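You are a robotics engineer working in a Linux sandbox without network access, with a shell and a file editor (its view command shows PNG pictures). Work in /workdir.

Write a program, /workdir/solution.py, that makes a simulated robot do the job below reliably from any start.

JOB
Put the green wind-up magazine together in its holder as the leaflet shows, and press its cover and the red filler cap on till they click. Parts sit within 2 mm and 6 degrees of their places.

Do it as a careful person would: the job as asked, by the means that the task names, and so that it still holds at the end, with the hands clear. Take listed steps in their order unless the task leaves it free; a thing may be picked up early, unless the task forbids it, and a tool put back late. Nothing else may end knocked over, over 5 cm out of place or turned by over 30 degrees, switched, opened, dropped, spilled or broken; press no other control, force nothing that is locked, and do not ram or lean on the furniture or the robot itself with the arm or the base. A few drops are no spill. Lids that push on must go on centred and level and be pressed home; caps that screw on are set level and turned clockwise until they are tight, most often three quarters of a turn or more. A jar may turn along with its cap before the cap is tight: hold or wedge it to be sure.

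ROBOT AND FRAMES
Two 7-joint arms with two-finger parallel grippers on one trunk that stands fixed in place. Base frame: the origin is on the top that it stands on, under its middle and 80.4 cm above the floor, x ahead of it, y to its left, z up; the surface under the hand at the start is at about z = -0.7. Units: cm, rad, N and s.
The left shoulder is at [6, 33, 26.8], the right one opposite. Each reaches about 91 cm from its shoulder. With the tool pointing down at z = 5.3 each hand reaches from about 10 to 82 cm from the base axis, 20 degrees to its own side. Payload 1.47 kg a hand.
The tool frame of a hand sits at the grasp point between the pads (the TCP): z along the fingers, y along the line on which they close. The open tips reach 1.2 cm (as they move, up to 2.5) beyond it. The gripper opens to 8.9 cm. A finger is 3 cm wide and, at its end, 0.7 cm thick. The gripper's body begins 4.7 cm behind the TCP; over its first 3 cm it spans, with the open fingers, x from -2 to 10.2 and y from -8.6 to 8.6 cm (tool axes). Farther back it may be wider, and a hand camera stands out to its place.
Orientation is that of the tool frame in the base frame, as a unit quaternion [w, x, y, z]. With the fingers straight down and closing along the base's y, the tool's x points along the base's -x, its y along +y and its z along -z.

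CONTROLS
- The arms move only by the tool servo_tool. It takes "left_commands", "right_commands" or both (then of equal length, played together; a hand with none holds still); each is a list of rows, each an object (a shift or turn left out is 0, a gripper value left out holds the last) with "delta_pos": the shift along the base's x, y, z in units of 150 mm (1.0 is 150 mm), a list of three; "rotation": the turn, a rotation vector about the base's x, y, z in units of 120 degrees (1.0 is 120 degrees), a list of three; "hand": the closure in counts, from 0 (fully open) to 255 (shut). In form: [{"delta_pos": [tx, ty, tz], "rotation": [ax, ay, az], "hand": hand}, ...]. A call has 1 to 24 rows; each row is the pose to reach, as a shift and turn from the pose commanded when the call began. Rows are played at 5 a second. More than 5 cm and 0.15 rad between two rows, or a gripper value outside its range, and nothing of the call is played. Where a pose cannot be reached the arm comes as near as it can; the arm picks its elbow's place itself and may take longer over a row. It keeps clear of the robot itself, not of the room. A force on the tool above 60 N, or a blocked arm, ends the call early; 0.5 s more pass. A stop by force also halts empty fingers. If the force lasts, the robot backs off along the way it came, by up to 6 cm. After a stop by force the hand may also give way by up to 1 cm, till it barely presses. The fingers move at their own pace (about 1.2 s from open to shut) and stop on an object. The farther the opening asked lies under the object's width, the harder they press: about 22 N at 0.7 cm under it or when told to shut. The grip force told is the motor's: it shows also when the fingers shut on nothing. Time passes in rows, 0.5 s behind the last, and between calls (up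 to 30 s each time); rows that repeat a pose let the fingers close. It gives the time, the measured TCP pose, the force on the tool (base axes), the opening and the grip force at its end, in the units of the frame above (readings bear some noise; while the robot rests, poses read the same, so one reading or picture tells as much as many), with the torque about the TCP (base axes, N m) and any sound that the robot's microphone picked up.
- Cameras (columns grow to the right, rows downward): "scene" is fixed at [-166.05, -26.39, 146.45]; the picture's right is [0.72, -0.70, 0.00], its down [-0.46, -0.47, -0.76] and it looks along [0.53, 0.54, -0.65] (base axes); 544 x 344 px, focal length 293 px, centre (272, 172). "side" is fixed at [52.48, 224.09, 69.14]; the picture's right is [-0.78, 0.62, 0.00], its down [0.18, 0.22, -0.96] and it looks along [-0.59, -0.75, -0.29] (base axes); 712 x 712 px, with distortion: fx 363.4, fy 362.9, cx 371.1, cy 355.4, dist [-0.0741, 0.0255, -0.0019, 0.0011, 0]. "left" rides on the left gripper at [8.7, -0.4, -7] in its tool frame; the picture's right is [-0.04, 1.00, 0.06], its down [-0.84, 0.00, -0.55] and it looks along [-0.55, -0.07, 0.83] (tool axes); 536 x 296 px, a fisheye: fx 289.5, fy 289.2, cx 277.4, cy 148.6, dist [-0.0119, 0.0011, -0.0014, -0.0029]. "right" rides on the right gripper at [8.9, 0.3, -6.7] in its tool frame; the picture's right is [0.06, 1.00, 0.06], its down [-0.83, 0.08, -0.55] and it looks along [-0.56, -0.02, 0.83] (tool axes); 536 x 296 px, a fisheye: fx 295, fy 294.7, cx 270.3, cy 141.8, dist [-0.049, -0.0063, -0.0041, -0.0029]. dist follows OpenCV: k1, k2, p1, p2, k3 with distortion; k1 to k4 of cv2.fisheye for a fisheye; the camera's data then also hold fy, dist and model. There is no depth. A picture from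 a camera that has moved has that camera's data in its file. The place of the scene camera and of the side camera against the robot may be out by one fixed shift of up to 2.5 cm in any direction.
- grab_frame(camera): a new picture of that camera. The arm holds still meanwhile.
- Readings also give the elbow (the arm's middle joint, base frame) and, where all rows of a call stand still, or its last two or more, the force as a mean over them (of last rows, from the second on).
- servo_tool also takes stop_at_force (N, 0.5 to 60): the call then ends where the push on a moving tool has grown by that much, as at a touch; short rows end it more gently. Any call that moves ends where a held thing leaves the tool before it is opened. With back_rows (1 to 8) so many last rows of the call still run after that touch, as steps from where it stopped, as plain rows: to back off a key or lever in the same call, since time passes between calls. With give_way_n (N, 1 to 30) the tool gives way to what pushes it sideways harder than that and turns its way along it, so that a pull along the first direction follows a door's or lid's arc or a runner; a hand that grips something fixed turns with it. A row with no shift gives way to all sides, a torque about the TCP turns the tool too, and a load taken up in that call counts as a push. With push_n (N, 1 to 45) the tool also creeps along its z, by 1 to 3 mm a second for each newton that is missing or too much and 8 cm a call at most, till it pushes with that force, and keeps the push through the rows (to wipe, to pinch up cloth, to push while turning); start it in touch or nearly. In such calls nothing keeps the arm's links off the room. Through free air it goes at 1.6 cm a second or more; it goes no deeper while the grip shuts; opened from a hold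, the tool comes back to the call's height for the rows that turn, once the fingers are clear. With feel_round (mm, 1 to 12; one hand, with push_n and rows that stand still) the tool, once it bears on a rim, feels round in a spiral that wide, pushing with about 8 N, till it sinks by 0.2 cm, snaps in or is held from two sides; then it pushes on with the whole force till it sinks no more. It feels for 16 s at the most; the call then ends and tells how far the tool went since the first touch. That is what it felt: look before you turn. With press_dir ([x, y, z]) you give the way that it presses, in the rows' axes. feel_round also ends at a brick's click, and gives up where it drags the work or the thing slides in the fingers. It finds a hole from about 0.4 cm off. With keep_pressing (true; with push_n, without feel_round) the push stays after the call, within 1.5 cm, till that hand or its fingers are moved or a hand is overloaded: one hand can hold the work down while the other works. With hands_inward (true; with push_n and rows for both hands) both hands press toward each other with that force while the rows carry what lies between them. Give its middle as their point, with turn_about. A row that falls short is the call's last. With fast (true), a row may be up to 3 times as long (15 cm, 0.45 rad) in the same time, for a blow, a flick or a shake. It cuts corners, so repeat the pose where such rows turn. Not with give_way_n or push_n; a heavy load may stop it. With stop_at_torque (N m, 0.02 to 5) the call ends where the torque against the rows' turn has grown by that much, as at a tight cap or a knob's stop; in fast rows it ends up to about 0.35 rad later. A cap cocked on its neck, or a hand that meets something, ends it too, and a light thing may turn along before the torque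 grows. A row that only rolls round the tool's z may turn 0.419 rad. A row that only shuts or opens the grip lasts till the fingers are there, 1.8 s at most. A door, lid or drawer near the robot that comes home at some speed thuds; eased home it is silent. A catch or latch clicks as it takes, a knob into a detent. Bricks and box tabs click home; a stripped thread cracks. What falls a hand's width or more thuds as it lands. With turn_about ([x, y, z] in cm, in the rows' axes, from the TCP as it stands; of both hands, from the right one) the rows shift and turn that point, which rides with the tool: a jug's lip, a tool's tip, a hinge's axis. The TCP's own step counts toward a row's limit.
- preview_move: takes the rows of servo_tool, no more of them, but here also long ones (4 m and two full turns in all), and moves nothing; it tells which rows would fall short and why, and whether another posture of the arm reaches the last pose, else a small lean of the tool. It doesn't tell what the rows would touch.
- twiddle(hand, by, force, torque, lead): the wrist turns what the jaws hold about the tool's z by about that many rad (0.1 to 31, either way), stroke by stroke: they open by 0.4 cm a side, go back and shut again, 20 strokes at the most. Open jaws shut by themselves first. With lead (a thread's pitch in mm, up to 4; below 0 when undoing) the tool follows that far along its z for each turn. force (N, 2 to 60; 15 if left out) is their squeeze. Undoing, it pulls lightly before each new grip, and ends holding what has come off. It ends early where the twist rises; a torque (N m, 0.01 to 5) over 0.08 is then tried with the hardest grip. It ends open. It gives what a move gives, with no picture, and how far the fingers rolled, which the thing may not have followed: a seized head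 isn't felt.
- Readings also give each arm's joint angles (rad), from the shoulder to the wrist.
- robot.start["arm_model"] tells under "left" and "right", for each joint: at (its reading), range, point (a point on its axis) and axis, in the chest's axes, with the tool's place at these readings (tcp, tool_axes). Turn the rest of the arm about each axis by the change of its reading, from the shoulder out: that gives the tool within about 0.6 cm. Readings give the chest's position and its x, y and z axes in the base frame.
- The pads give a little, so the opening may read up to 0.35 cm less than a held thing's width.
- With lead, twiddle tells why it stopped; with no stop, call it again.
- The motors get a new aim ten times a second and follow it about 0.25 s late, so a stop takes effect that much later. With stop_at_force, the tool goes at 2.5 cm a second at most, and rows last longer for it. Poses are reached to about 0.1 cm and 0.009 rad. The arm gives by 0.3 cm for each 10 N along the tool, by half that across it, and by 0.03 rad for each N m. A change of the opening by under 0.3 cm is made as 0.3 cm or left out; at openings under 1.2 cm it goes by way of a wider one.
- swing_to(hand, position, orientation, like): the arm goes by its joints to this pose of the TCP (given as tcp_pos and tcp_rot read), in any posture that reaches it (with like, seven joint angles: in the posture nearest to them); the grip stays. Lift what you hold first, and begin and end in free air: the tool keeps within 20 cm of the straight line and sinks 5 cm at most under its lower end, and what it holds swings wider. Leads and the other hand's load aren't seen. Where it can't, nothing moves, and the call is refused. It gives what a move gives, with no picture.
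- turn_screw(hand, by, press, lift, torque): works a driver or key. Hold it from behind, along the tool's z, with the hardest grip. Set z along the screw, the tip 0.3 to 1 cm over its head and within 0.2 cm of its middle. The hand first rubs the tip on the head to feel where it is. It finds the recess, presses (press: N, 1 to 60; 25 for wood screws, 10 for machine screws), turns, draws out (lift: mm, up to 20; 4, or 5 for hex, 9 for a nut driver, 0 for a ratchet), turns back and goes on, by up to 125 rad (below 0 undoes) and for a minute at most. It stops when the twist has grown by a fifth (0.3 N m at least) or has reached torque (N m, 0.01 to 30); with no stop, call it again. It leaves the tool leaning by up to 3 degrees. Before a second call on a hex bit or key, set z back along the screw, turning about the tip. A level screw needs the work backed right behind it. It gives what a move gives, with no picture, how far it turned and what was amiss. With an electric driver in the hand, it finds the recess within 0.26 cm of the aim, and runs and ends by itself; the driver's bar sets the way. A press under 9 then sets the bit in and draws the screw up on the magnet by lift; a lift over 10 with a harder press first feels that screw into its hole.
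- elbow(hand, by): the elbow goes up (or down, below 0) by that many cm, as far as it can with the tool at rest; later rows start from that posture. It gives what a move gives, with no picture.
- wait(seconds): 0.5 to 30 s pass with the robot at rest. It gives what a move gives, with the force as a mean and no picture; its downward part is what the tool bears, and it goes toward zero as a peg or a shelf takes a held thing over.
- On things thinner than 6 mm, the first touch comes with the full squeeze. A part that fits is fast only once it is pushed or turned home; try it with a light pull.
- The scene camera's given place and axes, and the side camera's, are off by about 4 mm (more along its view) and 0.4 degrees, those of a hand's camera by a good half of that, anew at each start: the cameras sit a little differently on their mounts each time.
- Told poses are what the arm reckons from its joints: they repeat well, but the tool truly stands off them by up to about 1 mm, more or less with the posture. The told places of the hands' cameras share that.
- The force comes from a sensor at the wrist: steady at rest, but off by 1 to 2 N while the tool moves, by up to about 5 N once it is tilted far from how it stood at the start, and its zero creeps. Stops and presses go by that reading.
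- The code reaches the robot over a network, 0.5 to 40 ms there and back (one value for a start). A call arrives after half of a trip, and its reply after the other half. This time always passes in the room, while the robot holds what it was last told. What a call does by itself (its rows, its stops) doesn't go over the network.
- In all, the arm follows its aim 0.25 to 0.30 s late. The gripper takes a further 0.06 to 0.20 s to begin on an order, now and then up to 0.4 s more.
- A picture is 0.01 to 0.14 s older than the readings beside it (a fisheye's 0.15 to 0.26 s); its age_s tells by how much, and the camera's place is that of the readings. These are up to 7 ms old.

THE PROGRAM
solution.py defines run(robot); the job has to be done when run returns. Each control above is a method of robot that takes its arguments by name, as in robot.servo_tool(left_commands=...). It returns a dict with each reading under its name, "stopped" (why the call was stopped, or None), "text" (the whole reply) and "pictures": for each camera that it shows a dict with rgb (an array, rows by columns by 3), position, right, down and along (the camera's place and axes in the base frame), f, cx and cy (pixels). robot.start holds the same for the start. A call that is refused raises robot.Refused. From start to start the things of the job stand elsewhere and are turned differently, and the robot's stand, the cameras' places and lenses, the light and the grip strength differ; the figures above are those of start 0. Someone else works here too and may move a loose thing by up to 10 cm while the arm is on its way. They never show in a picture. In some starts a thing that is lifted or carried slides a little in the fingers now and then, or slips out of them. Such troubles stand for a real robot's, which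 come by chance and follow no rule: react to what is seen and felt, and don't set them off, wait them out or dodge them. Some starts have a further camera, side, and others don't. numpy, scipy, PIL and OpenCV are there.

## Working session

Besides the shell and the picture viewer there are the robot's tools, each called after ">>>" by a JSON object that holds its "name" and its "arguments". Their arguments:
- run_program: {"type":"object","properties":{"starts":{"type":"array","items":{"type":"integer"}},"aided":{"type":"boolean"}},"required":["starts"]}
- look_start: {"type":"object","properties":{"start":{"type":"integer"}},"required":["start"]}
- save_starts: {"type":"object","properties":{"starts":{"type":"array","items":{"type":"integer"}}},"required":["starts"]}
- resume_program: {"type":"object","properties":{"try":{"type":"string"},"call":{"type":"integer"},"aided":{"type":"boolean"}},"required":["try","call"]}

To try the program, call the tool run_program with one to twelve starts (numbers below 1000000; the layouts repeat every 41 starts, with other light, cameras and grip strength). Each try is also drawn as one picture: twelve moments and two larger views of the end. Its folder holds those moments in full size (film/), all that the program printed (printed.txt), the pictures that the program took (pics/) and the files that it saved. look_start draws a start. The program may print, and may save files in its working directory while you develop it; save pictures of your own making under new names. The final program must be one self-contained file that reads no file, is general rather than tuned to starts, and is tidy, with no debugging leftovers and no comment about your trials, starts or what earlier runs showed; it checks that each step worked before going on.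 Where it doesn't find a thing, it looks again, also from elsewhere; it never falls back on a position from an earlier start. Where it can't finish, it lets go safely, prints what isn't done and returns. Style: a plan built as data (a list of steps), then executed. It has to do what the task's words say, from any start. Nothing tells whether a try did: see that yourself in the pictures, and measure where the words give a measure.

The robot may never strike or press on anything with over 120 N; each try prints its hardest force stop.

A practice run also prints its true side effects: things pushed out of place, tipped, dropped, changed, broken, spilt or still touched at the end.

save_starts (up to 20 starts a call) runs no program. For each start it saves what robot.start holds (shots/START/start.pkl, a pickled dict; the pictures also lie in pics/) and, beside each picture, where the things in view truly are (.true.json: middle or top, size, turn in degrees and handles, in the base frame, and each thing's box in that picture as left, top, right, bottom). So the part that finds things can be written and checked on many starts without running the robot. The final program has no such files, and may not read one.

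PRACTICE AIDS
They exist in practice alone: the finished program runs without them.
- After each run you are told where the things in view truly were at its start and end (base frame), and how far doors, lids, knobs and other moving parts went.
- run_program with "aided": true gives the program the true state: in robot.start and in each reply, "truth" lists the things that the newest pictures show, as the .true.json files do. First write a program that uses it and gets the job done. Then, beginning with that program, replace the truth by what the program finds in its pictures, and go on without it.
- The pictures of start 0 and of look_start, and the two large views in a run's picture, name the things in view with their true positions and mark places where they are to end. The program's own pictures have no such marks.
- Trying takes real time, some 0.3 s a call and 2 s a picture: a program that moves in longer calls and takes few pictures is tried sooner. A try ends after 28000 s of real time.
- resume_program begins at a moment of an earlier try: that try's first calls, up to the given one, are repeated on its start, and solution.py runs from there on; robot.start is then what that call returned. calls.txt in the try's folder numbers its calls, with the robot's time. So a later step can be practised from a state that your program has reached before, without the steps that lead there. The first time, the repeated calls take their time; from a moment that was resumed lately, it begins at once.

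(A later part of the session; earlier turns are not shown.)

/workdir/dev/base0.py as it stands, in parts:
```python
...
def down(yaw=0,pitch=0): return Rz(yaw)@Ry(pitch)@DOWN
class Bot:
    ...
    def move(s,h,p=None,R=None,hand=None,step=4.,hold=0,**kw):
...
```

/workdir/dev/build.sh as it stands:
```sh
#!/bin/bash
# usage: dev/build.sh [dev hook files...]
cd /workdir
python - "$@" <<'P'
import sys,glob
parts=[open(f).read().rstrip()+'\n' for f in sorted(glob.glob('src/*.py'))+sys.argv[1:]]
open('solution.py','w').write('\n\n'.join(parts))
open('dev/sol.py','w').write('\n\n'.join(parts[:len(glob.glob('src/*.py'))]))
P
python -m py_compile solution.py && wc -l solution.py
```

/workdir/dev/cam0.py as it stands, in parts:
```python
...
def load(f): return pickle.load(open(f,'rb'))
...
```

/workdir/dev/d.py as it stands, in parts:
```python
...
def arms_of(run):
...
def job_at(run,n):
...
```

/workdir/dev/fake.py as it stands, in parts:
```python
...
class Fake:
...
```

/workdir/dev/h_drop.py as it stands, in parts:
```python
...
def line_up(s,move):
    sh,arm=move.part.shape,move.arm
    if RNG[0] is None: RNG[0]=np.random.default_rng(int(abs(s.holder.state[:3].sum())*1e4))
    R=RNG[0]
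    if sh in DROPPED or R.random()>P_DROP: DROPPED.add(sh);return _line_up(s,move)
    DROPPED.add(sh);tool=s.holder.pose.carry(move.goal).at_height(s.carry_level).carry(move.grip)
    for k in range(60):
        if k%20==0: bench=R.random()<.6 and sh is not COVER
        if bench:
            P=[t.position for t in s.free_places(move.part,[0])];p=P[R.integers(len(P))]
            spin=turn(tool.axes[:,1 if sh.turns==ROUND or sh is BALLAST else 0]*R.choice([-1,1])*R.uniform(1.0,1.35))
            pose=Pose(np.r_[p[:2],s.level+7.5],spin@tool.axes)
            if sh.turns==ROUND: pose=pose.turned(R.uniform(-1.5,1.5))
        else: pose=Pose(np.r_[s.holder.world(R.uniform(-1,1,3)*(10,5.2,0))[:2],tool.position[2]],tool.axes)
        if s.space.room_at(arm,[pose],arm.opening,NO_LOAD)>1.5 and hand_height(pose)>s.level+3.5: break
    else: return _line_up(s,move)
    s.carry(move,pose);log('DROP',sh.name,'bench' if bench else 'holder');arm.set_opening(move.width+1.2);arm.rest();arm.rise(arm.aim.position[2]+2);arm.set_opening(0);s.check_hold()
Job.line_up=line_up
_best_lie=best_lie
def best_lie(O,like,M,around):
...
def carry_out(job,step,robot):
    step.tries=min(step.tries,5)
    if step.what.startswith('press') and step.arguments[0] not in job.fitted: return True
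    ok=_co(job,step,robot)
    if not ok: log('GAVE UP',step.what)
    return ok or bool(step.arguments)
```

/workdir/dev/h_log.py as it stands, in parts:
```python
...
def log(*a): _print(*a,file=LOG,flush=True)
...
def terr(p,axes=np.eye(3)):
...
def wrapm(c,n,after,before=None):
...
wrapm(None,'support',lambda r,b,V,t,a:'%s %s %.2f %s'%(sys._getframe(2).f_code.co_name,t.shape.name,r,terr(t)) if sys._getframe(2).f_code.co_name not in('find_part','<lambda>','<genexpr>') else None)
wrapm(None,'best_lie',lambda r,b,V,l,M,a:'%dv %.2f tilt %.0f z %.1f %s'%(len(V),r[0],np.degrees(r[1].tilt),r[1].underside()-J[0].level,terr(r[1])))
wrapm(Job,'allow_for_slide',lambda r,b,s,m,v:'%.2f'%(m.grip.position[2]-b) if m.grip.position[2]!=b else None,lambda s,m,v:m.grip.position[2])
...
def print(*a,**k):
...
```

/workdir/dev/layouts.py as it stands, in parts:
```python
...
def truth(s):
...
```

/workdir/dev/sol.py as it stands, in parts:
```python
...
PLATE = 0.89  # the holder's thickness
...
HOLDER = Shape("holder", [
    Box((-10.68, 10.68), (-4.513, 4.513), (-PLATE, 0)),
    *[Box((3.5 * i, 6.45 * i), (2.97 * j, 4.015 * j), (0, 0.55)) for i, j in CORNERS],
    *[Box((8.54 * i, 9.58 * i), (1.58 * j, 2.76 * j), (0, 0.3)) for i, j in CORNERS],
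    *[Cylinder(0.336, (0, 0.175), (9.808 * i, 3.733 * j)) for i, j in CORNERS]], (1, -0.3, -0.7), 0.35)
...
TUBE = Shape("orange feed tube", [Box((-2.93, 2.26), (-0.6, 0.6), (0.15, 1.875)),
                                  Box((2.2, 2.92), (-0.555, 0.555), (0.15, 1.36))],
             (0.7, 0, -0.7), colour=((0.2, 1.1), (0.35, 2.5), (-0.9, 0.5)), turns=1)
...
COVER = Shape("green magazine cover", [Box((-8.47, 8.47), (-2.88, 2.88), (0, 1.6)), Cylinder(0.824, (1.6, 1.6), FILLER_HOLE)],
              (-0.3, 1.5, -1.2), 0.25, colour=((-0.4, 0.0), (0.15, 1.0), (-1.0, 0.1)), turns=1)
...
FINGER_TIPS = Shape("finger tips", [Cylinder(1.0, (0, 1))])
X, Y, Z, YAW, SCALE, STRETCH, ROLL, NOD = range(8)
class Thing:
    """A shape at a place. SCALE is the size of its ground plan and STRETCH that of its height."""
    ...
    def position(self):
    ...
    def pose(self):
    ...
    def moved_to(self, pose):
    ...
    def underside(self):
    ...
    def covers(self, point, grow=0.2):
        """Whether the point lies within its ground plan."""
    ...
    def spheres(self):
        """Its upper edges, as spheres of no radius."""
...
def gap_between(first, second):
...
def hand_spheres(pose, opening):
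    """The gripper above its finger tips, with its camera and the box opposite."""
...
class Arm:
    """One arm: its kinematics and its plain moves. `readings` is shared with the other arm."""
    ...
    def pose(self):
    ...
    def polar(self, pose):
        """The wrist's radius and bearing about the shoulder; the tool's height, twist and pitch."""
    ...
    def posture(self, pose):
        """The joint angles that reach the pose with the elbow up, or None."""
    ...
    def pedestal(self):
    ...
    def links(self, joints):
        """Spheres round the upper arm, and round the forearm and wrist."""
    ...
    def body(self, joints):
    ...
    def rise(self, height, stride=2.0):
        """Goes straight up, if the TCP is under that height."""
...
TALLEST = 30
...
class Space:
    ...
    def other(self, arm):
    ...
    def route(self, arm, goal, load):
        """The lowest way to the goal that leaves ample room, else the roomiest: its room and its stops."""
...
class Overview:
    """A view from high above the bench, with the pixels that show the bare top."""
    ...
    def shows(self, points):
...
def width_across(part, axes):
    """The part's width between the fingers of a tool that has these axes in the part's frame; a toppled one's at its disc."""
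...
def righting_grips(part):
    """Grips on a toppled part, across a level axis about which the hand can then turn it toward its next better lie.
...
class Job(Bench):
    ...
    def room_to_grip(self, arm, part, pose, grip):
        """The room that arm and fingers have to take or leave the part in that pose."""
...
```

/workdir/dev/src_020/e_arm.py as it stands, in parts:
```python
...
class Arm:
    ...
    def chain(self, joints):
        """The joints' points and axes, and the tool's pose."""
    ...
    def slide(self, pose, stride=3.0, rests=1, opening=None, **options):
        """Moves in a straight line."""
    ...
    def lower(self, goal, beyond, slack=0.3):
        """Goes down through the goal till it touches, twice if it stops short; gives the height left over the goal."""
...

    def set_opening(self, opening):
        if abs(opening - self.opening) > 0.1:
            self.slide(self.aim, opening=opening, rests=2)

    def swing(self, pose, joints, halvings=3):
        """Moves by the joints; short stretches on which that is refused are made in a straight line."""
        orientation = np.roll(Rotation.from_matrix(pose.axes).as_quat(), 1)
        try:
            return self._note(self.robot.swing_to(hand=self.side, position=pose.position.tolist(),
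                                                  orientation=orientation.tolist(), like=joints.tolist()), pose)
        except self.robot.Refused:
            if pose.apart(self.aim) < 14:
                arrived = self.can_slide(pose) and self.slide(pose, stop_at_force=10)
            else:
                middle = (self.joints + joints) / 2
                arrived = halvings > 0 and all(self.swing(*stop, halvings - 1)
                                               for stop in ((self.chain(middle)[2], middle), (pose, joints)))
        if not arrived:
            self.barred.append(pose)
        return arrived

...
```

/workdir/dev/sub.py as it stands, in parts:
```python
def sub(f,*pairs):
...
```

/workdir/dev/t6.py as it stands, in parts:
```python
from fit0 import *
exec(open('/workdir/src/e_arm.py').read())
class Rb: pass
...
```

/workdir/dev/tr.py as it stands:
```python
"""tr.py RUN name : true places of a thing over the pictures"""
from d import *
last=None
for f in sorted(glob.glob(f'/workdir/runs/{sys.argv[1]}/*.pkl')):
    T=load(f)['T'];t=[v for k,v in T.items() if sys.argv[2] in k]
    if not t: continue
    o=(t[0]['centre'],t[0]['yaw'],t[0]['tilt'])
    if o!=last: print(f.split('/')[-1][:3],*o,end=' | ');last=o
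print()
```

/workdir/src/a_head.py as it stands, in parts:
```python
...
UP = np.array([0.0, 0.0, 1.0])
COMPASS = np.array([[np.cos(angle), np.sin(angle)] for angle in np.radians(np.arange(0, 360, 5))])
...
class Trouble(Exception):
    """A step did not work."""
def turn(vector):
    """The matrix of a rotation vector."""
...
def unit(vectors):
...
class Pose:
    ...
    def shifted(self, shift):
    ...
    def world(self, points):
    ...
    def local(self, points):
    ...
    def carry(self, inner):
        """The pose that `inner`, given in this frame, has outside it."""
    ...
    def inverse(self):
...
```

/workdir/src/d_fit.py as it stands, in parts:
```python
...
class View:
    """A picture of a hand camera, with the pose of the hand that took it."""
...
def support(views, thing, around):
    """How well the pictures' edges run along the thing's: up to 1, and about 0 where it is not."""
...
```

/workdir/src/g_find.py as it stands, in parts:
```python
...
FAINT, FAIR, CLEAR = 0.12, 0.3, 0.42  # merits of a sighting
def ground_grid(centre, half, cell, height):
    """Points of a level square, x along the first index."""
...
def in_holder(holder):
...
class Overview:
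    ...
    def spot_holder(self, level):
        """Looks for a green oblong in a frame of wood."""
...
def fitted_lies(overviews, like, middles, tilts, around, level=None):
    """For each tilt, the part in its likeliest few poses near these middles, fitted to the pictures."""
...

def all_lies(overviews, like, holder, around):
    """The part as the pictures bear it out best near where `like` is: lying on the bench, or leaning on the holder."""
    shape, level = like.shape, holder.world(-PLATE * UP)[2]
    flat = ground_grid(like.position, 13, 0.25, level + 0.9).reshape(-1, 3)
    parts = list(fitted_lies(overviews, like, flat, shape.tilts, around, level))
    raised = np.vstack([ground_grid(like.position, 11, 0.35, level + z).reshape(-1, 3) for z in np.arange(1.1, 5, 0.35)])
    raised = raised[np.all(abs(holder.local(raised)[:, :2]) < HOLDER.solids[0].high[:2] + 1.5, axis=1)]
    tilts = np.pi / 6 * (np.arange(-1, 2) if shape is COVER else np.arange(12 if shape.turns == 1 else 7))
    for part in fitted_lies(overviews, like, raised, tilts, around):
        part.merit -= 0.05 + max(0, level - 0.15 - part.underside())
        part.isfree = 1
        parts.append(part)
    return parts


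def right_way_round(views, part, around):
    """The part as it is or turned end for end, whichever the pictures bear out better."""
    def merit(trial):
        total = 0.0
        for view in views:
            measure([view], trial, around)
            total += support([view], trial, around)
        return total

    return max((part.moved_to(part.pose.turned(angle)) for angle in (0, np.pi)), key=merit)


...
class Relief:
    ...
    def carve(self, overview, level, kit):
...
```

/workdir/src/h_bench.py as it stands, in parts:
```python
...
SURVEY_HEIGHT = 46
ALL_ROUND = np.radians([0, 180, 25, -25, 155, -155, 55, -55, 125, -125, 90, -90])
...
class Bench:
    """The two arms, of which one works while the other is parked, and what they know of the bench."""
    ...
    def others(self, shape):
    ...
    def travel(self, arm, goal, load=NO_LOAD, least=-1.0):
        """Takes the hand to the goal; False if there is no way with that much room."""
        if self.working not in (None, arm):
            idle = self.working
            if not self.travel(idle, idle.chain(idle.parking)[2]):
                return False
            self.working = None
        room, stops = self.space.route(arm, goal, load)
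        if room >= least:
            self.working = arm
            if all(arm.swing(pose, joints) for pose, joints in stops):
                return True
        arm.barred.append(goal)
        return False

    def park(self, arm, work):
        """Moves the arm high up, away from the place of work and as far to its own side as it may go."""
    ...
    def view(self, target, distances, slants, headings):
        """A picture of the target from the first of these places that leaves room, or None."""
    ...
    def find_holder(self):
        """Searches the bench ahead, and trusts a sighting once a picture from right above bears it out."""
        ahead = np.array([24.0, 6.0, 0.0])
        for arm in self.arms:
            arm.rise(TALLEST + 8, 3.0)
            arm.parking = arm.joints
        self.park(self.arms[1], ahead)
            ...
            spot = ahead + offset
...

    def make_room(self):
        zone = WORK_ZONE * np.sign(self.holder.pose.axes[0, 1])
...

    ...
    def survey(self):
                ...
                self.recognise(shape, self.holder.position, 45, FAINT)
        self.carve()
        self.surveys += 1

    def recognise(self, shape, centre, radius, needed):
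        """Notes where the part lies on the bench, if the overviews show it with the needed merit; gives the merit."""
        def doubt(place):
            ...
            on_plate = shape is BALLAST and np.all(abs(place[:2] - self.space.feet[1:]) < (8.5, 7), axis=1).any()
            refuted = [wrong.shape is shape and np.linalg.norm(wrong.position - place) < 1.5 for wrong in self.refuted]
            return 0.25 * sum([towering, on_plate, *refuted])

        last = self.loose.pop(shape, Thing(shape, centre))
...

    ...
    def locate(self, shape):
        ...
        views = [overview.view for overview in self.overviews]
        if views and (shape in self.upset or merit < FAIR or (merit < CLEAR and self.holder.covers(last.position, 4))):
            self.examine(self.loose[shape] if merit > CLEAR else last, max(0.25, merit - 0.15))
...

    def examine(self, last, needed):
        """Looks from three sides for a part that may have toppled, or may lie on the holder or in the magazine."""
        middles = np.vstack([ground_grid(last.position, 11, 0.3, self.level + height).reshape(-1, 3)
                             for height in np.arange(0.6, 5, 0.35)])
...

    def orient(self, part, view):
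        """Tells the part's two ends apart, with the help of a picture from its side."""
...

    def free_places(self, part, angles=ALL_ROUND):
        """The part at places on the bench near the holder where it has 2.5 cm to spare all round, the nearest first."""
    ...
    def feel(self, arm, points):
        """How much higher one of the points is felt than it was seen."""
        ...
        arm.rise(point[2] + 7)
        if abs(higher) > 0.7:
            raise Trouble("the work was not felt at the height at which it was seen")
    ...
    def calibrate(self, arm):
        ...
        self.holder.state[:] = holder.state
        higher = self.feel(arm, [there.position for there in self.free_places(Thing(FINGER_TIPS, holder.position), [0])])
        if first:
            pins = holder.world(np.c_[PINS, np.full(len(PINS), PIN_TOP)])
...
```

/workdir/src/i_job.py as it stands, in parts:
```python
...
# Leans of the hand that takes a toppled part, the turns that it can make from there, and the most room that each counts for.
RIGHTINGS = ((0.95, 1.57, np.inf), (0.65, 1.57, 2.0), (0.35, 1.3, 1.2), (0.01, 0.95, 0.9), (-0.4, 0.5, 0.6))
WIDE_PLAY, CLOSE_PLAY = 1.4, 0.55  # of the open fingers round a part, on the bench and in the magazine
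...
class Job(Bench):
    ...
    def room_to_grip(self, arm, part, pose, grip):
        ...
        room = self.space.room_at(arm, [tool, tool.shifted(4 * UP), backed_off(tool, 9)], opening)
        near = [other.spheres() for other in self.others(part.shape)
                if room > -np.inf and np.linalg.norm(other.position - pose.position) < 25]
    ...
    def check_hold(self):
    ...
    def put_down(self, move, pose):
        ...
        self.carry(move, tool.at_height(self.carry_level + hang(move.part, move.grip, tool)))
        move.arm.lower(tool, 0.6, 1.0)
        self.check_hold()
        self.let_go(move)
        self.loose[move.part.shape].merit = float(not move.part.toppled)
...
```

```bash
cd /workdir/dev && python - <<'P'
from sub import sub
sub('src/g_find.py',('def all_lies(','def right_way_round('),'''def possible_lies(overviews, like, holder, around):
    """The ways in which the part may lie near where `like` is, on the bench or on the holder; each with its merit."""
    shape, level = like.shape, holder.world(-PLATE * UP)[2]
    flat = ground_grid(like.position, 13, 0.25, level + 0.9).reshape(-1, 3)
    yield from fitted_lies(overviews, like, flat, shape.tilts, around, level)
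    raised = np.vstack([ground_grid(like.position, 11, 0.35, level + z).reshape(-1, 3) for z in np.arange(1.1, 5, 0.35)])
    raised = raised[np.all(abs(holder.local(raised)[:, :2]) < HOLDER.solids[0].high[:2] + 1.5, axis=1)]
    tilts = np.pi / 6 * (np.arange(-1, 2) if shape is COVER else np.arange(12 if shape.turns == 1 else 7))
    for part in fitted_lies(overviews, like, raised, tilts, around):
        part.merit -= 0.05 + max(0, level - 0.15 - part.underside())
        yield part


''')
sub('src/h_bench.py',('        if views and (shape in self.upset or merit','        self.carve()\n        if shape not in self.loose'),'''        if shape in self.upset or merit < FAIR or (merit < CLEAR and self.holder.covers(last.position, 4)):
            self.examine(self.loose[shape] if merit > CLEAR else last, FAIR if shape in self.upset else CLEAR)
''',('        middles = np.vstack([ground_grid(last.position','    def orient('),'''        def merit(part):
            return part.merit - 0.01 * np.linalg.norm(part.middle - last.middle) - 0.25 * self.times_refuted(part.shape, part.position)

        overviews, part = list(self.overviews), last
        for _ in range(2):
            target = part.middle
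            for side in (1.2, 3.3, 5.1):
                headings = self.holder.state[YAW] + side + self.setbacks + ALL_ROUND[[0, 2, 3, 6, 7]]
                overviews += filter(None, [self.view(target, (20, 27), (0.5, 0.25), headings)])
            part = max(possible_lies(overviews, last, self.holder, self.others(last.shape)), key=merit, default=None)
            if not part or np.linalg.norm(part.middle - target) < 5:
                break
        if part and merit(part) > needed:
            self.loose[last.shape] = part

''','''            refuted = [wrong.shape is shape and np.linalg.norm(wrong.position - place) < 1.5 for wrong in self.refuted]
            return 0.25 * sum([towering, on_plate, *refuted])
''','''            return 0.25 * sum([towering, on_plate, self.times_refuted(shape, place)])
''','''    def recognise(''','''    def times_refuted(self, shape, place):
        return sum(wrong.shape is shape and np.linalg.norm(wrong.position - place) < 1.5 for wrong in self.refuted)

    def recognise(''',
('''        """Searches the bench ahead''','''    def make_room'''),'''        """Searches the bench ahead, and trusts a sighting from right above, or one that an earlier picture bears out."""
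        ahead, sighted = np.array([24.0, 6.0, 0.0]), []
        for arm in self.arms:
            arm.rise(TALLEST + 8, 3.0)
            arm.parking = arm.joints
        self.park(self.arms[1], ahead)
        for offset in ((0, 0, 0), (0, 24, 0), (0, -18, 0), (12, 8, 0), (-8, 0, 0), (4, 42, 0), (0, 14, 0)):
            spot = ahead + offset
            for _ in range(3):
                overview = self.overview(spot, np.pi + 1.5 * self.setbacks, (SURVEY_HEIGHT, 55))
                holder = overview and overview.spot_holder(self.level)
                if not holder:
                    break
                expected = any(np.linalg.norm(holder.position - place) < 9 for place in [spot, *sighted])
                if expected and support([overview.view], holder, [in_holder(holder)]) > FAIR:
                    self.holder, self.shell = holder, in_holder(holder)
                    return
                spot = holder.position
                sighted.append(spot)
        raise Trouble("the holder with the green shell was not found")

''')
P
./build.sh; cd ..; sed -n '/===== seat the feed/,/===== seat the orange/p' runs/022_start187/log.txt | awk '/RIGHTING/{n++} n>=2' | cut -c1-140 | head -24; cat dev/t39.py
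```

```text
1874 solution.py
best_move feed gear left seat=False room 1.4 pitch 0.39 RIGHTING (1.1s)
  #676 t1061.4 servo l [35.99, -4.62, 18.24] F [0.2, -0.2, -0.3] w 4.24 0.1  
  #677 t1062.5 swing l [37.7, -1.65, 14.68] F [0.2, -0.1, -0.1] w 4.24 0.1  
  #678 t1063.6 swing l [42.44, -1.29, 11.21] F [0.2, 0.0, 0.4] w 4.24 0.1  
  #680 pic 115_feed
support sight_part feed gear 0.48 true -0.03,-0.07,0.03 TILT 106 (0.0s)
  #681 t1068.1 servo l [41.38, -3.4, 5.74] F [0.2, -0.1, 0.1] w 4.24 0.0 {'stop_at_force': 6} 
  #683 pic 116_feed
support sight_part feed gear 0.53 true -0.05,-0.08,0.02 TILT 106 (0.0s)
  #684 t1070.5 servo l [41.3, -3.73, 4.81] F [0.2, -0.1, 0.1] w 4.24 0.1 {'stop_at_force': 6} 
  #685 t1074.0 servo l [40.91, -4.42, 2.98] F [0.1, 0.0, 0.3] w 4.24 0.0 {'stop_at_force': 3.5} 
lower pick 0.03 xy [ 0.001 -0.023] (0.0s)
  #686 t1075.8 servo l [40.92, -4.41, 2.98] F [0.2, 0.1, 0.4] w 2.84 28.0  
  #687 t1077.5 servo l [40.95, -4.42, 7.35] F [0.0, 0.0, -0.4] w 2.84 27.8  
  #688 t1078.6 swing l [40.98, -4.38, 11.94] F [0.2, -0.2, -0.1] w 2.84 27.5  
  #689 t1079.9 swing l [30.42, -2.65, 11.88] F [0.4, -0.1, 0.2] w 2.84 27.7  
  #690 t1082.1 swing l [28.11, -0.86, 11.86] F [0.3, 0.4, 0.2] w 2.84 27.9  
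REFUSED swing_to it found no way there; nothing moved
  #691 preview {'every row is in reach': ''}
  #692 t1086.4 servo l [32.75, -1.82, 11.94] F [0.2, 0.1, 0.6] w 2.84 27.8 {'stop_at_force': 10} 
REFUSED swing_to it found no way there; nothing moved
  #693 preview {'every row is in reach': ''}
  #694 t1090.0 servo l [39.11, -4.8, 11.87] F [0.3, 0.4, 0.4] w 2.84 28.0 {'stop_at_force': 10} 
REFUSED swing_to it found no way there; nothing moved
"""dry run of righting"""
from d import *
j=job_at('020_start133',17);h=j.holder
for sh in(WHEEL,IDLER,TUBE,BALLAST,CAP):
  for tilt in sh.tilts[1:]:
    out=[]
    for hd in(0,1.5,3,4.5):
        p=j.loose[sh];p=p.moved_to(Pose(p.position,turn(hd*UP)@turn([tilt,0,0])));p.state[Z]+=j.level-p.underside();t=time.process_time()
        try: m=j.best_move(p)
        except Trouble as e: out.append('none');continue
        g=p.moved_to(h.pose.carry(m.goal));a,b=p.pose.carry(m.grip),g.pose.carry(m.grip)
        out.append('%s %.0f>%.0f tilt %.0f drop %.1f tip %.2f w%.1f %.0fs'%(m.arm.side[0],*np.degrees(np.arcsin([a.axes[2,0],b.axes[2,0]])),np.degrees(g.tilt),g.underside()-j.level,a.world(tip_reach(m.width)*UP)[2]-1.5*abs(a.axes[2,0])-j.level,m.width,time.process_time()-t))
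    print(sh.name[-5:],round(np.degrees(tilt)),' | '.join(out))
```

```bash
cd /workdir; sed -n '/#694 /,/#700 /p' runs/022_start187/log.txt | cut -c1-110 | head -16; cd dev; cat > t45.py <<'P'
from d import *
import re
f=open('/workdir/runs/022_start187/refused.p','rb');A=arms_of('022_start187');R=[]
try:
    while 1: R.append(pickle.load(f))
except EOFError: pass
for k,r in R[-3:]:
    a=A[k['hand']=='left'];p=Pose(np.array(k['position']),q2R(k['orientation']));print(p.position,'z',p.axes[:,2],'y',p.axes[:,1],np.array(r[a.side+'_joint angles']),np.array(k['like']))
print(a.model['range'].T)
C=load('cases.p');D=load('t42a.p');c=C[38];j=job_at(c[0],c[2][-1]);p=j.loose[TUBE];p.state=max(D[38][0],key=lambda r:r['share'])['state'];print(p.state,j.level)
for w,g,l in righting_grips(p): print('%.1f %.2f'%(w,p.pose.carry(g).axes[2,0]),[round(j.room_to_grip(a,p,p.pose,g),1) for a in j.arms],'%.1f'%width_across(p,g.axes),end=' | ')
P
OMP_NUM_THREADS=1 python t45.py | sed 's/np.float64//g'
```

```text
  #694 t1090.0 servo l [39.11, -4.8, 11.87] F [0.3, 0.4, 0.4] w 2.84 28.0 {'stop_at_force': 10} 
REFUSED swing_to it found no way there; nothing moved
  #695 preview {'every row is in reach': ''}
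  #696 t1093.2 servo l [39.1, -4.76, 6.87] F [0.3, 0.3, 0.5] w 2.84 28.0 {'stop_at_force': 10} 
  #697 t1098.1 servo l [39.13, -4.78, 2.61] F [0.3, 0.3, 0.7] w 2.84 27.7 {'stop_at_force': 3.5} {'left hand o
lower put_down 0.07 xy [ 0.029 -0.053] (0.0s)
  #698 t1099.7 servo l [39.13, -4.78, 2.61] F [0.4, 0.2, 0.7] w 4.24 0.0  
  #699 t1101.4 servo l [39.19, -4.74, 6.89] F [0.3, 0.3, 0.5] w 4.24 0.0  
route left [36. -5. 20.] room -12.9 n2 (0.0s)
route left [37. -3. 20.] room -12.7 n2 (0.0s)
route left [42. -1. 20.] room -12.9 n2 (0.0s)
route left [40. -4. 20.] room -12.9 n3 (0.0s)
route left [41. -4. 20.] room -13.1 n3 (0.0s)
route left [39. -4. 20.] room -12.5 n3 (0.0s)
route left [35. -4. 19.] room -13.1 n3 (0.0s)
route left [36. -2. 19.] room -13.3 n3 (0.0s)
[32.76 -1.78 11.91] z [ 0.48 -0.51 -0.71] y [-0.73 -0.69  0.  ] [ 1.65 -0.16 -0.52  2.62  2.07 -0.02 -2.18] [ 0.7   0.04  0.37  2.87  0.36 -0.56 -0.13]
[39.1  -4.73 11.91] z [ 0.72 -0.32 -0.62] y [-0.4  -0.92  0.  ] [-0.41 -0.55  1.56  2.59  2.35  0.25 -1.75] [ 0.87  0.1   0.04  2.44 -2.07  0.45  2.44]
[39.1  -4.73  6.91] z [ 0.72 -0.32 -0.62] y [-0.4  -0.92  0.  ] [-0.8  -0.83  1.91  2.27  2.59  0.03 -1.52] [ 0.91  0.24  0.03  2.41 -2.23  0.53  2.64]
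[[-3.05 -2.02 -3.05 -0.05 -3.05 -1.66 -3.05]
 [ 3.05  2.06  3.05  3.16  3.05  3.11  3.05]]
[22.13 36.56  0.18 -1.42  1.06  1.11  1.57 -0.  ] -0.4775132427291232
inf -0.81 [-inf, -inf] 6.2 | inf 0.81 [(-25.0), -inf] 6.2 | 2.0 -0.61 [(-29.3), -inf] 6.2 | 1.2 -0.34 [(-18.9), -inf] 6.2 | 0.9 -0.01 [(-13.1), -inf] 6.2 | 0.6 0.39 [-inf, -inf] 6.2 | 
```

```bash
cd /workdir/dev; cat >> t45.py <<'P'
print()
a=j.arms[1];o=j.arms[0];S=j.space
for w,g,l in righting_grips(p):
    t=p.pose.carry(g);q=a.posture(t);print('x',t.axes[:,0],'polar',a.polar(t),q,end=' ')
    if q is None: print();continue
    up,lo=a.links(q);hd=hand_spheres(t,7.6);wh=np.vstack([up,lo,hd]);print(np.array([(S.fence-wh[:,:2]@COMPASS.T-wh[:,3:]).min(),gap_between(wh,o.body(o.parking)),gap_between(hd,a.pedestal()),gap_between(lo[4:],a.pedestal())]))
Q=np.array([(lambda d:d['read'][d['hand']+'_joint angles'])(load(f)) for f in glob.glob('/workdir/runs/0[12][08]_*/*.pkl')])
print(np.percentile(Q,[0,.5,2,10,50,90,98,99.5,100],axis=0).T[2:6])
P
OMP_NUM_THREADS=1 python t45.py | tail -11
```

```text
inf -0.81 [-inf, -inf] 6.2 | inf 0.81 [np.float64(-25.0), -inf] 6.2 | 2.0 -0.61 [np.float64(-29.3), -inf] 6.2 | 1.2 -0.34 [np.float64(-18.9), -inf] 6.2 | 0.9 -0.01 [np.float64(-13.1), -inf] 6.2 | 0.6 0.39 [-inf, -inf] 6.2 | 
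x [-0.58 -0.09 -0.81] polar [ 5.16  3.07  2.14  0.22 -0.95] None 
x [0.58 0.09 0.81] polar [ 5.16  3.07  2.14 -2.92  0.95] None 
x [-0.79 -0.12 -0.61] polar [ 1.38  1.14  2.27  2.15 -0.65] None 
x [-0.93 -0.14 -0.34] polar [ 7.95  0.29  2.16  3.   -0.35] None 
x [-0.99 -0.15 -0.01] polar [14.84  0.23  1.8   3.06 -0.01] None 
x [-0.91 -0.14  0.39] polar [24.72  0.2   2.2   3.1   0.4 ] None 
[[-1.63 -0.15 -0.09 -0.04  0.01  0.08  0.18  0.27  0.51]
 [ 0.43  0.78  0.97  1.45  2.39  2.9   3.    3.04  3.08]
 [-1.85 -1.2  -0.85 -0.46 -0.    0.45  0.69  1.01  1.74]
 [-0.52  0.02  0.36  0.52  0.79  1.6   1.97  2.06  2.26]]
```

```bash
cd /workdir/dev; cat > t46.py <<'P'
from d import *
for f in sorted(glob.glob('/workdir/runs/0[12][0892]_*/*.pkl')):
    d=load(f);q=d['read'][d['hand']+'_joint angles']
    if q[5]<.15 or abs(q[4])>1.4: print(f[14:-4].replace('_start',':'),'%.1f,%.1f'%tuple(q[4:6]),end='; ')
print()
for r in sorted(glob.glob('/workdir/runs/0[12][0892]_*/refused.p')):
    f=open(r,'rb');R=[]
    try:
        while 1: R.append(pickle.load(f))
    except EOFError: pass
    print(r[14:-10].replace('_start',':'),len(R),['%.1f,%.1f'%tuple(k['like'][4:6]) for k,_ in R[:3] if 'like' in k],end=' ')
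P
OMP_NUM_THREADS=1 python t46.py | cut -c1-2200
```

```text
010:2/010_cal 1.1,0.1; 018:52/020_cal -0.4,-0.0; 018:56/018_cal 0.1,-0.4; 018:56/072_cover 0.7,0.1; 018:68/020_cal 1.7,0.2; 018:68/040_idler -0.4,0.0; 018:68/041_idler -0.5,-0.1; 018:68/042_idler -0.5,-0.1; 018:70/013_cal -1.5,0.3; 018:71/010_cal -1.5,0.3; 018:71/051_weight 0.1,-0.2; 018:71/052_weight 0.2,-0.2; 018:71/053_weight 0.2,-0.2; 018:76/017_cal -0.4,0.1; 018:76/059_feed -1.4,0.3; 019:84/019_cal 1.0,0.1; 019:90/086_tube -0.9,0.1; 019:90/087_tube -1.2,0.0; 019:90/088_tube -1.4,0.0; 019:91/013_cal 1.9,0.3; 019:99/061_idler -0.6,0.1; 019:99/062_idler -0.2,0.1; 019:99/071_idler 1.4,0.3; 020:131/042_tube -0.9,0.1; 020:131/043_tube -1.2,0.0; 020:131/044_tube -1.4,-0.0; 020:135/013_cal 0.6,0.1; 020:136/089_weight -1.4,0.4; 020:140/062_tube -1.7,0.5; 020:140/063_tube -1.8,0.5; 020:141/048_tube -0.1,-0.5; 020:141/049_tube -0.0,-0.5; 020:141/050_tube 0.0,-0.5; 020:143/020_cal -0.4,-0.0; 022:182/031_drum 1.9,0.7; 022:182/032_drum 2.2,0.7; 022:182/060_drum 1.6,0.9; 022:182/080_wheel 0.2,-1.0; 022:182/081_wheel 0.1,-0.9; 022:182/094_wheel 1.7,0.3; 022:182/095_wheel 1.9,0.3; 022:182/108_wheel 0.5,-0.4; 022:182/109_wheel 0.4,-0.5; 022:182/116_wheel -1.6,0.4; 022:182/260_cap 1.5,0.9; 022:182/261_cap 1.7,0.8; 022:187/049_wheel -0.9,0.1; 022:187/056_wheel 0.3,0.1; 022:187/108_feed -2.6,0.5; 022:187/109_feed -2.7,0.6; 022:190/060_idler 0.7,0.1; 022:190/074_feed -0.0,0.0; 022:190/088_tube -0.1,0.1; 
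019:113 4 ['0.4,1.1', '0.4,1.1', '0.8,1.0'] 019:92 3 ['0.6,1.4', '0.6,1.4', '0.6,1.4'] 019:95 1 ['0.5,1.2'] 019:98 2 ['0.4,1.0', '0.4,1.0'] 019:99 2 ['0.6,1.0', '0.6,1.0'] 020:128 1 ['0.5,1.1'] 020:135 9 ['-0.5,0.5', '-0.5,0.5', '0.5,0.3'] 020:136 1 ['0.4,0.8'] 020:140 2 ['0.5,1.0', '0.5,1.0'] 020:141 1 ['1.3,0.6'] 020:142 15 ['0.4,1.2', '0.4,1.2', '-0.0,1.0'] 020:143 4 ['0.5,1.1', '0.5,1.1', '-0.1,0.6'] 020:154 2 ['0.2,0.9', '0.2,0.9'] 022:182 4 ['1.6,0.2', '1.6,0.2', '0.3,-0.9'] 022:185 3 ['-0.0,0.8', '-0.0,0.8', '-0.0,0.9'] 022:187 5 ['0.4,1.7', '0.4,1.7', '0.4,-0.6'] 022:189 3 ['0.4,1.3', '0.4,1.3', '0.4,1.3'] 022:190 13 ['-2.3,0.4', '-2.6,1.0', '-0.9,0.0'] 
```

```bash
cd /workdir; grep -n "60 N\|above 60\|force.*limit\|blocked" runs/022_start190/log.txt | cut -c1-200 | head -3; grep -n "'stopped'" runs/022_start190/log.txt | grep -v "as much as was asked" | cut -c1-220 | head -5; dev/sec 022_start190 '===== lay the cover' 'could not close' | grep -v swing | tail -8;  cd dev; python tr.py 022_start190 cover | cut -c1-600
```

```text
692:  #601 t926.4 swing l [41.19, 34.1, 2.48] F [-2.5, 4.4, 8.9] w 4.08 28.0  {'stopped': 'stopped (left hand): the force on the tool passed its limit at 75 N (the readings are from after the stop); t
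692:  #601 t926.4 swing l [41.19, 34.1, 2.48] F [-2.5, 4.4, 8.9] w 4.08 28.0  {'stopped': 'stopped (left hand): the force on the tool passed its limit at 75 N (the readings are from after the stop); the commanded pose is
 #679 pic 123_cover
support sight_part cover 0.63 true -0.04,-0.01,-0.01 yaw 0
 #680 servo l [47.4,13.29,3.93] F [0.4,-0.6,0.8] w 7.55 0.1 
 #681 servo l [47.48,13.23,3.7] F [0.3,0.0,1.2] w 7.55 0.3 FORCE
 #682 servo l [47.4,13.29,3.69] F [0.2,0.0,1.2] w 7.55 0.1 FORCE
lower pick 1.79 xy [-0.035 -0.019]
 #683 servo l [47.38,13.28,3.67] F [0.4,-0.1,0.4] w 8.09 0.1 
PRINT the fingers could not close on the cover.
001 [43.1, 15.3, 0.4] -97.0 0 | 023 [43.3, 15.2, 0.4] -96.0 0 | 030 [43.4, 15.1, 0.4] -96.0 0 | 043 [43.5, 15.0, 0.4] -95.0 0 | 050 [43.4, 15.1, 0.4] -95.0 0 | 120 [47.4, 13.3, 0.4] -94.0 0 | 163 [47.5, 13.2, 0.4] -69.0 0 | 168 [29.9, 20.8, 2.1] -99.0 36 | 
```

```bash
cd /workdir; sed -n 683,694p runs/022_start190/log.txt | cut -c1-100; cd dev; python - <<'P'
from d import *
f=open('/workdir/runs/022_start190/refused.p','rb');R=[]
try:
    while 1: R.append(pickle.load(f))
except EOFError: pass
for k,r in R: 
    if abs(r[k['hand']+'_opening']-4.08)<.1: print(np.array(k['position']),np.array(r[k['hand']+'_joint angles']),np.array(k['like']))
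P
```

```text
  #596 t917.5 swing l [46.38, 5.0, 7.5] F [0.6, -0.4, -0.6] w 4.01 27.9  
  #597 t919.7 swing l [46.0, 14.22, 7.39] F [0.8, 0.1, -0.4] w 4.01 27.8  
REFUSED swing_to it found no way there; nothing moved
  #598 preview {'every row is in reach': ''}
  #599 t924.1 servo l [47.63, 23.35, 7.18] F [0.7, -0.3, -0.5] w 4.01 27.7 {'stop_at_force': 10} 
REFUSED swing_to it found no way there; nothing moved
REFUSED swing_to it found no way there; nothing moved
REFUSED swing_to it found no way there; nothing moved
  #600 t925.3 swing l [42.73, 30.62, 3.1] F [2.3, -3.4, 17.1] w 4.05 27.9  
  #601 t926.4 swing l [41.19, 34.1, 2.48] F [-2.5, 4.4, 8.9] w 4.08 28.0  {'stopped': 'stopped (left
PRINT Trying to seat the ballast weight: there is no way to carry the ballast weight.
  #602 t928.5 servo l [41.48, 33.77, 7.7] F [0.0, -0.1, -0.9] w 4.08 27.4  
[47.61 23.45  7.18] [ 0.52  0.09  0.03  2.54  1.59  0.11 -1.78] [ 0.9   0.49 -0.94  2.81 -0.69 -0.97  0.46]
[48.91 34.2   7.02] [ 0.44  0.05 -0.21  2.59  2.65  0.3  -2.79] [ 0.19  0.66 -0.32  2.83 -0.22 -1.4   0.14]
[41.14 51.01  4.64] [ 0.44  0.05 -0.21  2.59  2.65  0.3  -2.79] [ 0.31  0.35 -0.27  2.71  1.21 -0.55 -1.33]
[38.99 39.42  1.  ] [ 0.44  0.05 -0.21  2.59  2.65  0.3  -2.79] [ 0.37  0.2  -0.24  2.65  1.93 -0.12 -2.06]
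```

```bash
cd /workdir; for r in runs/0{18,19,20,22}_*; do grep -m2 "^lower touch" $r/log.txt | awk '{printf "%s/", $3}'; echo -n " "; done; cd dev; python - <<'P'
from sub import sub
sub('src/e_arm.py','''                middle = (self.joints + joints) / 2
                arrived = halvings > 0 and all(self.swing(*stop, halvings - 1)
                                               for stop in ((self.chain(middle)[2], middle), (pose, joints)))
''','''                middle = (self.joints + joints) / 2
                halfway = self.chain(middle)[2]
                arrived = (halvings > 0 and halfway.position[2] > min(pose.position[2], self.aim.position[2]) - 1
                           and all(self.swing(*stop, halvings - 1) for stop in ((halfway, middle), (pose, joints))))
''','''    def set_opening(''','''    def straighten(self):
        """Turns the hand about the TCP till the fingers point down."""
        along = self.aim.axes[:, 2]
        spin = np.arccos(np.clip(-along[2], -1, 1)) * unit(np.cross(UP, along))
        self.slide(Pose(self.aim.position, turn(spin) @ self.aim.axes), stop_at_force=10)

    def set_opening(''')
sub('src/h_bench.py','''        room, stops = self.space.route(arm, goal, load)
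''','''        room, stops = self.space.route(arm, goal, load)
        if room < least and arm.aim.axes[2, 2] > -0.8 and not len(load):
            arm.straighten()
            room, stops = self.space.route(arm, goal, load)
''','''        higher = self.feel(arm, [there.position for there in self.free_places(Thing(FINGER_TIPS, holder.position), [0])])
''','''        spots = [there.position for there in self.free_places(Thing(FINGER_TIPS, holder.position), [0])]
        higher = self.feel(arm, np.roll(spots, -self.setbacks, axis=0))
''','if abs(higher) > 0.7:','if abs(higher) > 0.4 + 0.1 * min(self.setbacks, 3):')
sub('src/i_job.py','(-0.4, 0.5, 0.6))','(-0.4, 0, 0.5), (-0.8, 0, 0.4))',
'''        near = [other.spheres()''','''        if part.toppled and room > -np.inf:
            _, _, _, _, roll, bend, _ = arm.posture(tool)
            room = min(room, max(0.3, 1 + 5 * bend * np.cos(roll)))  # a straight wrist cannot turn freely
        near = [other.spheres()''','''        move.arm.lower(tool, 0.6, 1.0)
        self.check_hold()
''','''        higher = move.arm.lower(tool, 0.6, 1.0)
        self.check_hold()
        if higher > 1.2:
            raise Trouble(f"something lies where the {move.part.shape.name} was to go")
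''')
s=open('h_drop.py').read();i=s.index('_best_lie=');j=s.index('_co=');open('h_drop.py','w').write(s[:i]+s[j:].replace("    return ok or bool(step.arguments)","    return ok").replace('min(step.tries,5)','min(step.tries,8)'))
s=open('h_log.py').read();i=s.index("wrapm(None,'best_lie'");j=s.index('\n',i)
open('h_log.py','w').write(s[:i]+'''_pl=possible_lies
def possible_lies(O,l,*a):
    t=time.process_time();R=list(_pl(O,l,*a));p=max(R,key=lambda p:p.merit-.01*np.linalg.norm(p.middle-l.middle),default=l)
    log('best_lie %dv %.2f d%.0f tilt %.0f z %.1f %s (%.0fs)'%(len(O),p.merit,np.linalg.norm(p.middle-l.middle),np.degrees(p.tilt),p.underside()-J[0].level,terr(p),time.process_time()-t));return R'''+s[j:])
P
```

```text
-0.01/0.05/ 0.05/0.05/ 0.02/0.01/ 0.06/0.10/ 1.68/-0.04/ 0.04/0.03/ -0.07/0.01/ -0.25/-0.17/ -0.00/0.06/ -0.02/-0.02/ -0.01/0.02/ -0.03/0.02/ -0.41/-0.35/ 0.00/0.04/ -0.00/0.04/ -0.01/0.01/ -0.02/-0.01/ -0.04/0.01/ -0.01/0.02/ 0.02/0.07/ -0.03/-0.01/ 0.06/0.14/ -0.06/-0.04/ 0.02/0.05/ 0.03/0.05/ -0.06/-0.02/ -0.09/-0.08/ -0.02/0.04/ -0.02/0.09/ -0.03/0.04/ -0.02/0.02/ 0.02/0.08/ -0.00/0.09/ -0.02/0.01/ -0.04/-0.01/ -0.36/-0.31/  -0.01/0.03/ -0.04/0.01/ -0.06/-0.05/ 1.43/1.48/ -0.05/-0.02/ 
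```

```bash
cd /workdir/dev; python - <<'P'
from sub import sub
sub('src/h_bench.py','if abs(higher) > 0.4 + 0.1 * min(self.setbacks, 3):','if not -0.7 < higher < 0.4 + 0.1 * min(self.setbacks, 3):')
P
./build.sh dev/h_log.py dev/h_drop.py; cat > t47.py <<'P'
"""find_holder dry run with random start poses"""
from d import *
from fake import Fake
from layouts import truth
from multiprocessing import Pool
SHL={7:(26.6,42.5,-88),27:(15.4,-4.4,-51),29:(20.8,-6.3,-48),31:(23.7,43.6,-83),35:(31,37,-91)}
def one(k):
  R=np.random.default_rng(k);T=truth(k);t=T.get('green magazine shell');x,y,yaw=SHL[k] if t is None else t['centre'][:2]+[t['yaw']];H=Thing(HOLDER,[x,y,.3],np.radians(yaw));out=[]
  Overview.spot_holder=lambda s,l:H.moved_to(H.pose) if s.shows(H.spheres()[:,:3]).mean()>.9 else None
  sol.support=lambda *a:1
  for rep in range(8):
    r=Fake(k);A=[Arm(r,h,dict(r.start)) for h in('right','left')]
    for a in A:
        if a.pose.position[0]<15: continue
        p=a.pose.shifted(np.r_[R.uniform(-10,8),R.uniform(-9,9),0]);p.position[0]=max(p.position[0],31);q=a.posture(p)
        if q is not None:
            d=p.position-a.pose.position;r.start[a.side+'_tcp_pos']=p.position;r.start[a.side+'_joint angles']=q;r.start['pictures'][a.side]['position']=r.start['pictures'][a.side]['position']+d
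    b=r.b=Bench(r);cams={a.side:a.pose.inverse().carry(View(r.start['pictures'][a.side],a.pose,8,0).camera) for a in b.arms}
    def grab(camera):
        c=b.arms[camera=='left'].pose.carry(cams[camera]);return dict(pictures={camera:dict(r.start['pictures'][camera],position=c.position,right=c.axes[:,0],down=c.axes[:,1],along=c.axes[:,2])})
    r.grab_frame=grab
    try: b.find_holder();out.append(len(b.overviews))
    except Trouble: out.append('F%d'%len(b.overviews))
  return '%d:%s'%(k,''.join(map(str,out)))
if __name__=='__main__': print(*Pool(2).map(one,range(41),1))
P
OMP_NUM_THREADS=1 OPENBLAS_NUM_THREADS=1 python t47.py 2>&1 | tail -5
```

```text
1988 solution.py
0:11111111 1:11111111 2:22222222 3:11111111 4:22222232 5:11111111 6:11111111 7:33334333 8:11311111 9:11111121 10:11111111 11:22222222 12:33333333 13:11111111 14:11111111 15:11111111 16:11111111 17:11111111 18:11131111 19:11111111 20:33333333 21:41111114 22:11111111 23:11111111 24:11111111 25:11111111 26:22222222 27:22222222 28:11111111 29:22222222 30:11111111 31:33333333 32:11111111 33:11111111 34:11111111 35:33383833 36:11111111 37:11111111 38:11111111 39:11111111 40:11111111
```

```bash
cd /workdir/dev; sed -i 's/and hand_height(pose)>s.level+3.5: break/and hand_height(pose)>s.level+3.5 and (lambda q:q[5]*np.cos(q[4]))(arm.posture(pose))>.3: break/' h_drop.py; ./build.sh dev/h_log.py dev/h_drop.py; python -m pyflakes ../solution.py 2>&1 | head -5
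```

```text
1988 solution.py
python3.13: No module named pyflakes
```

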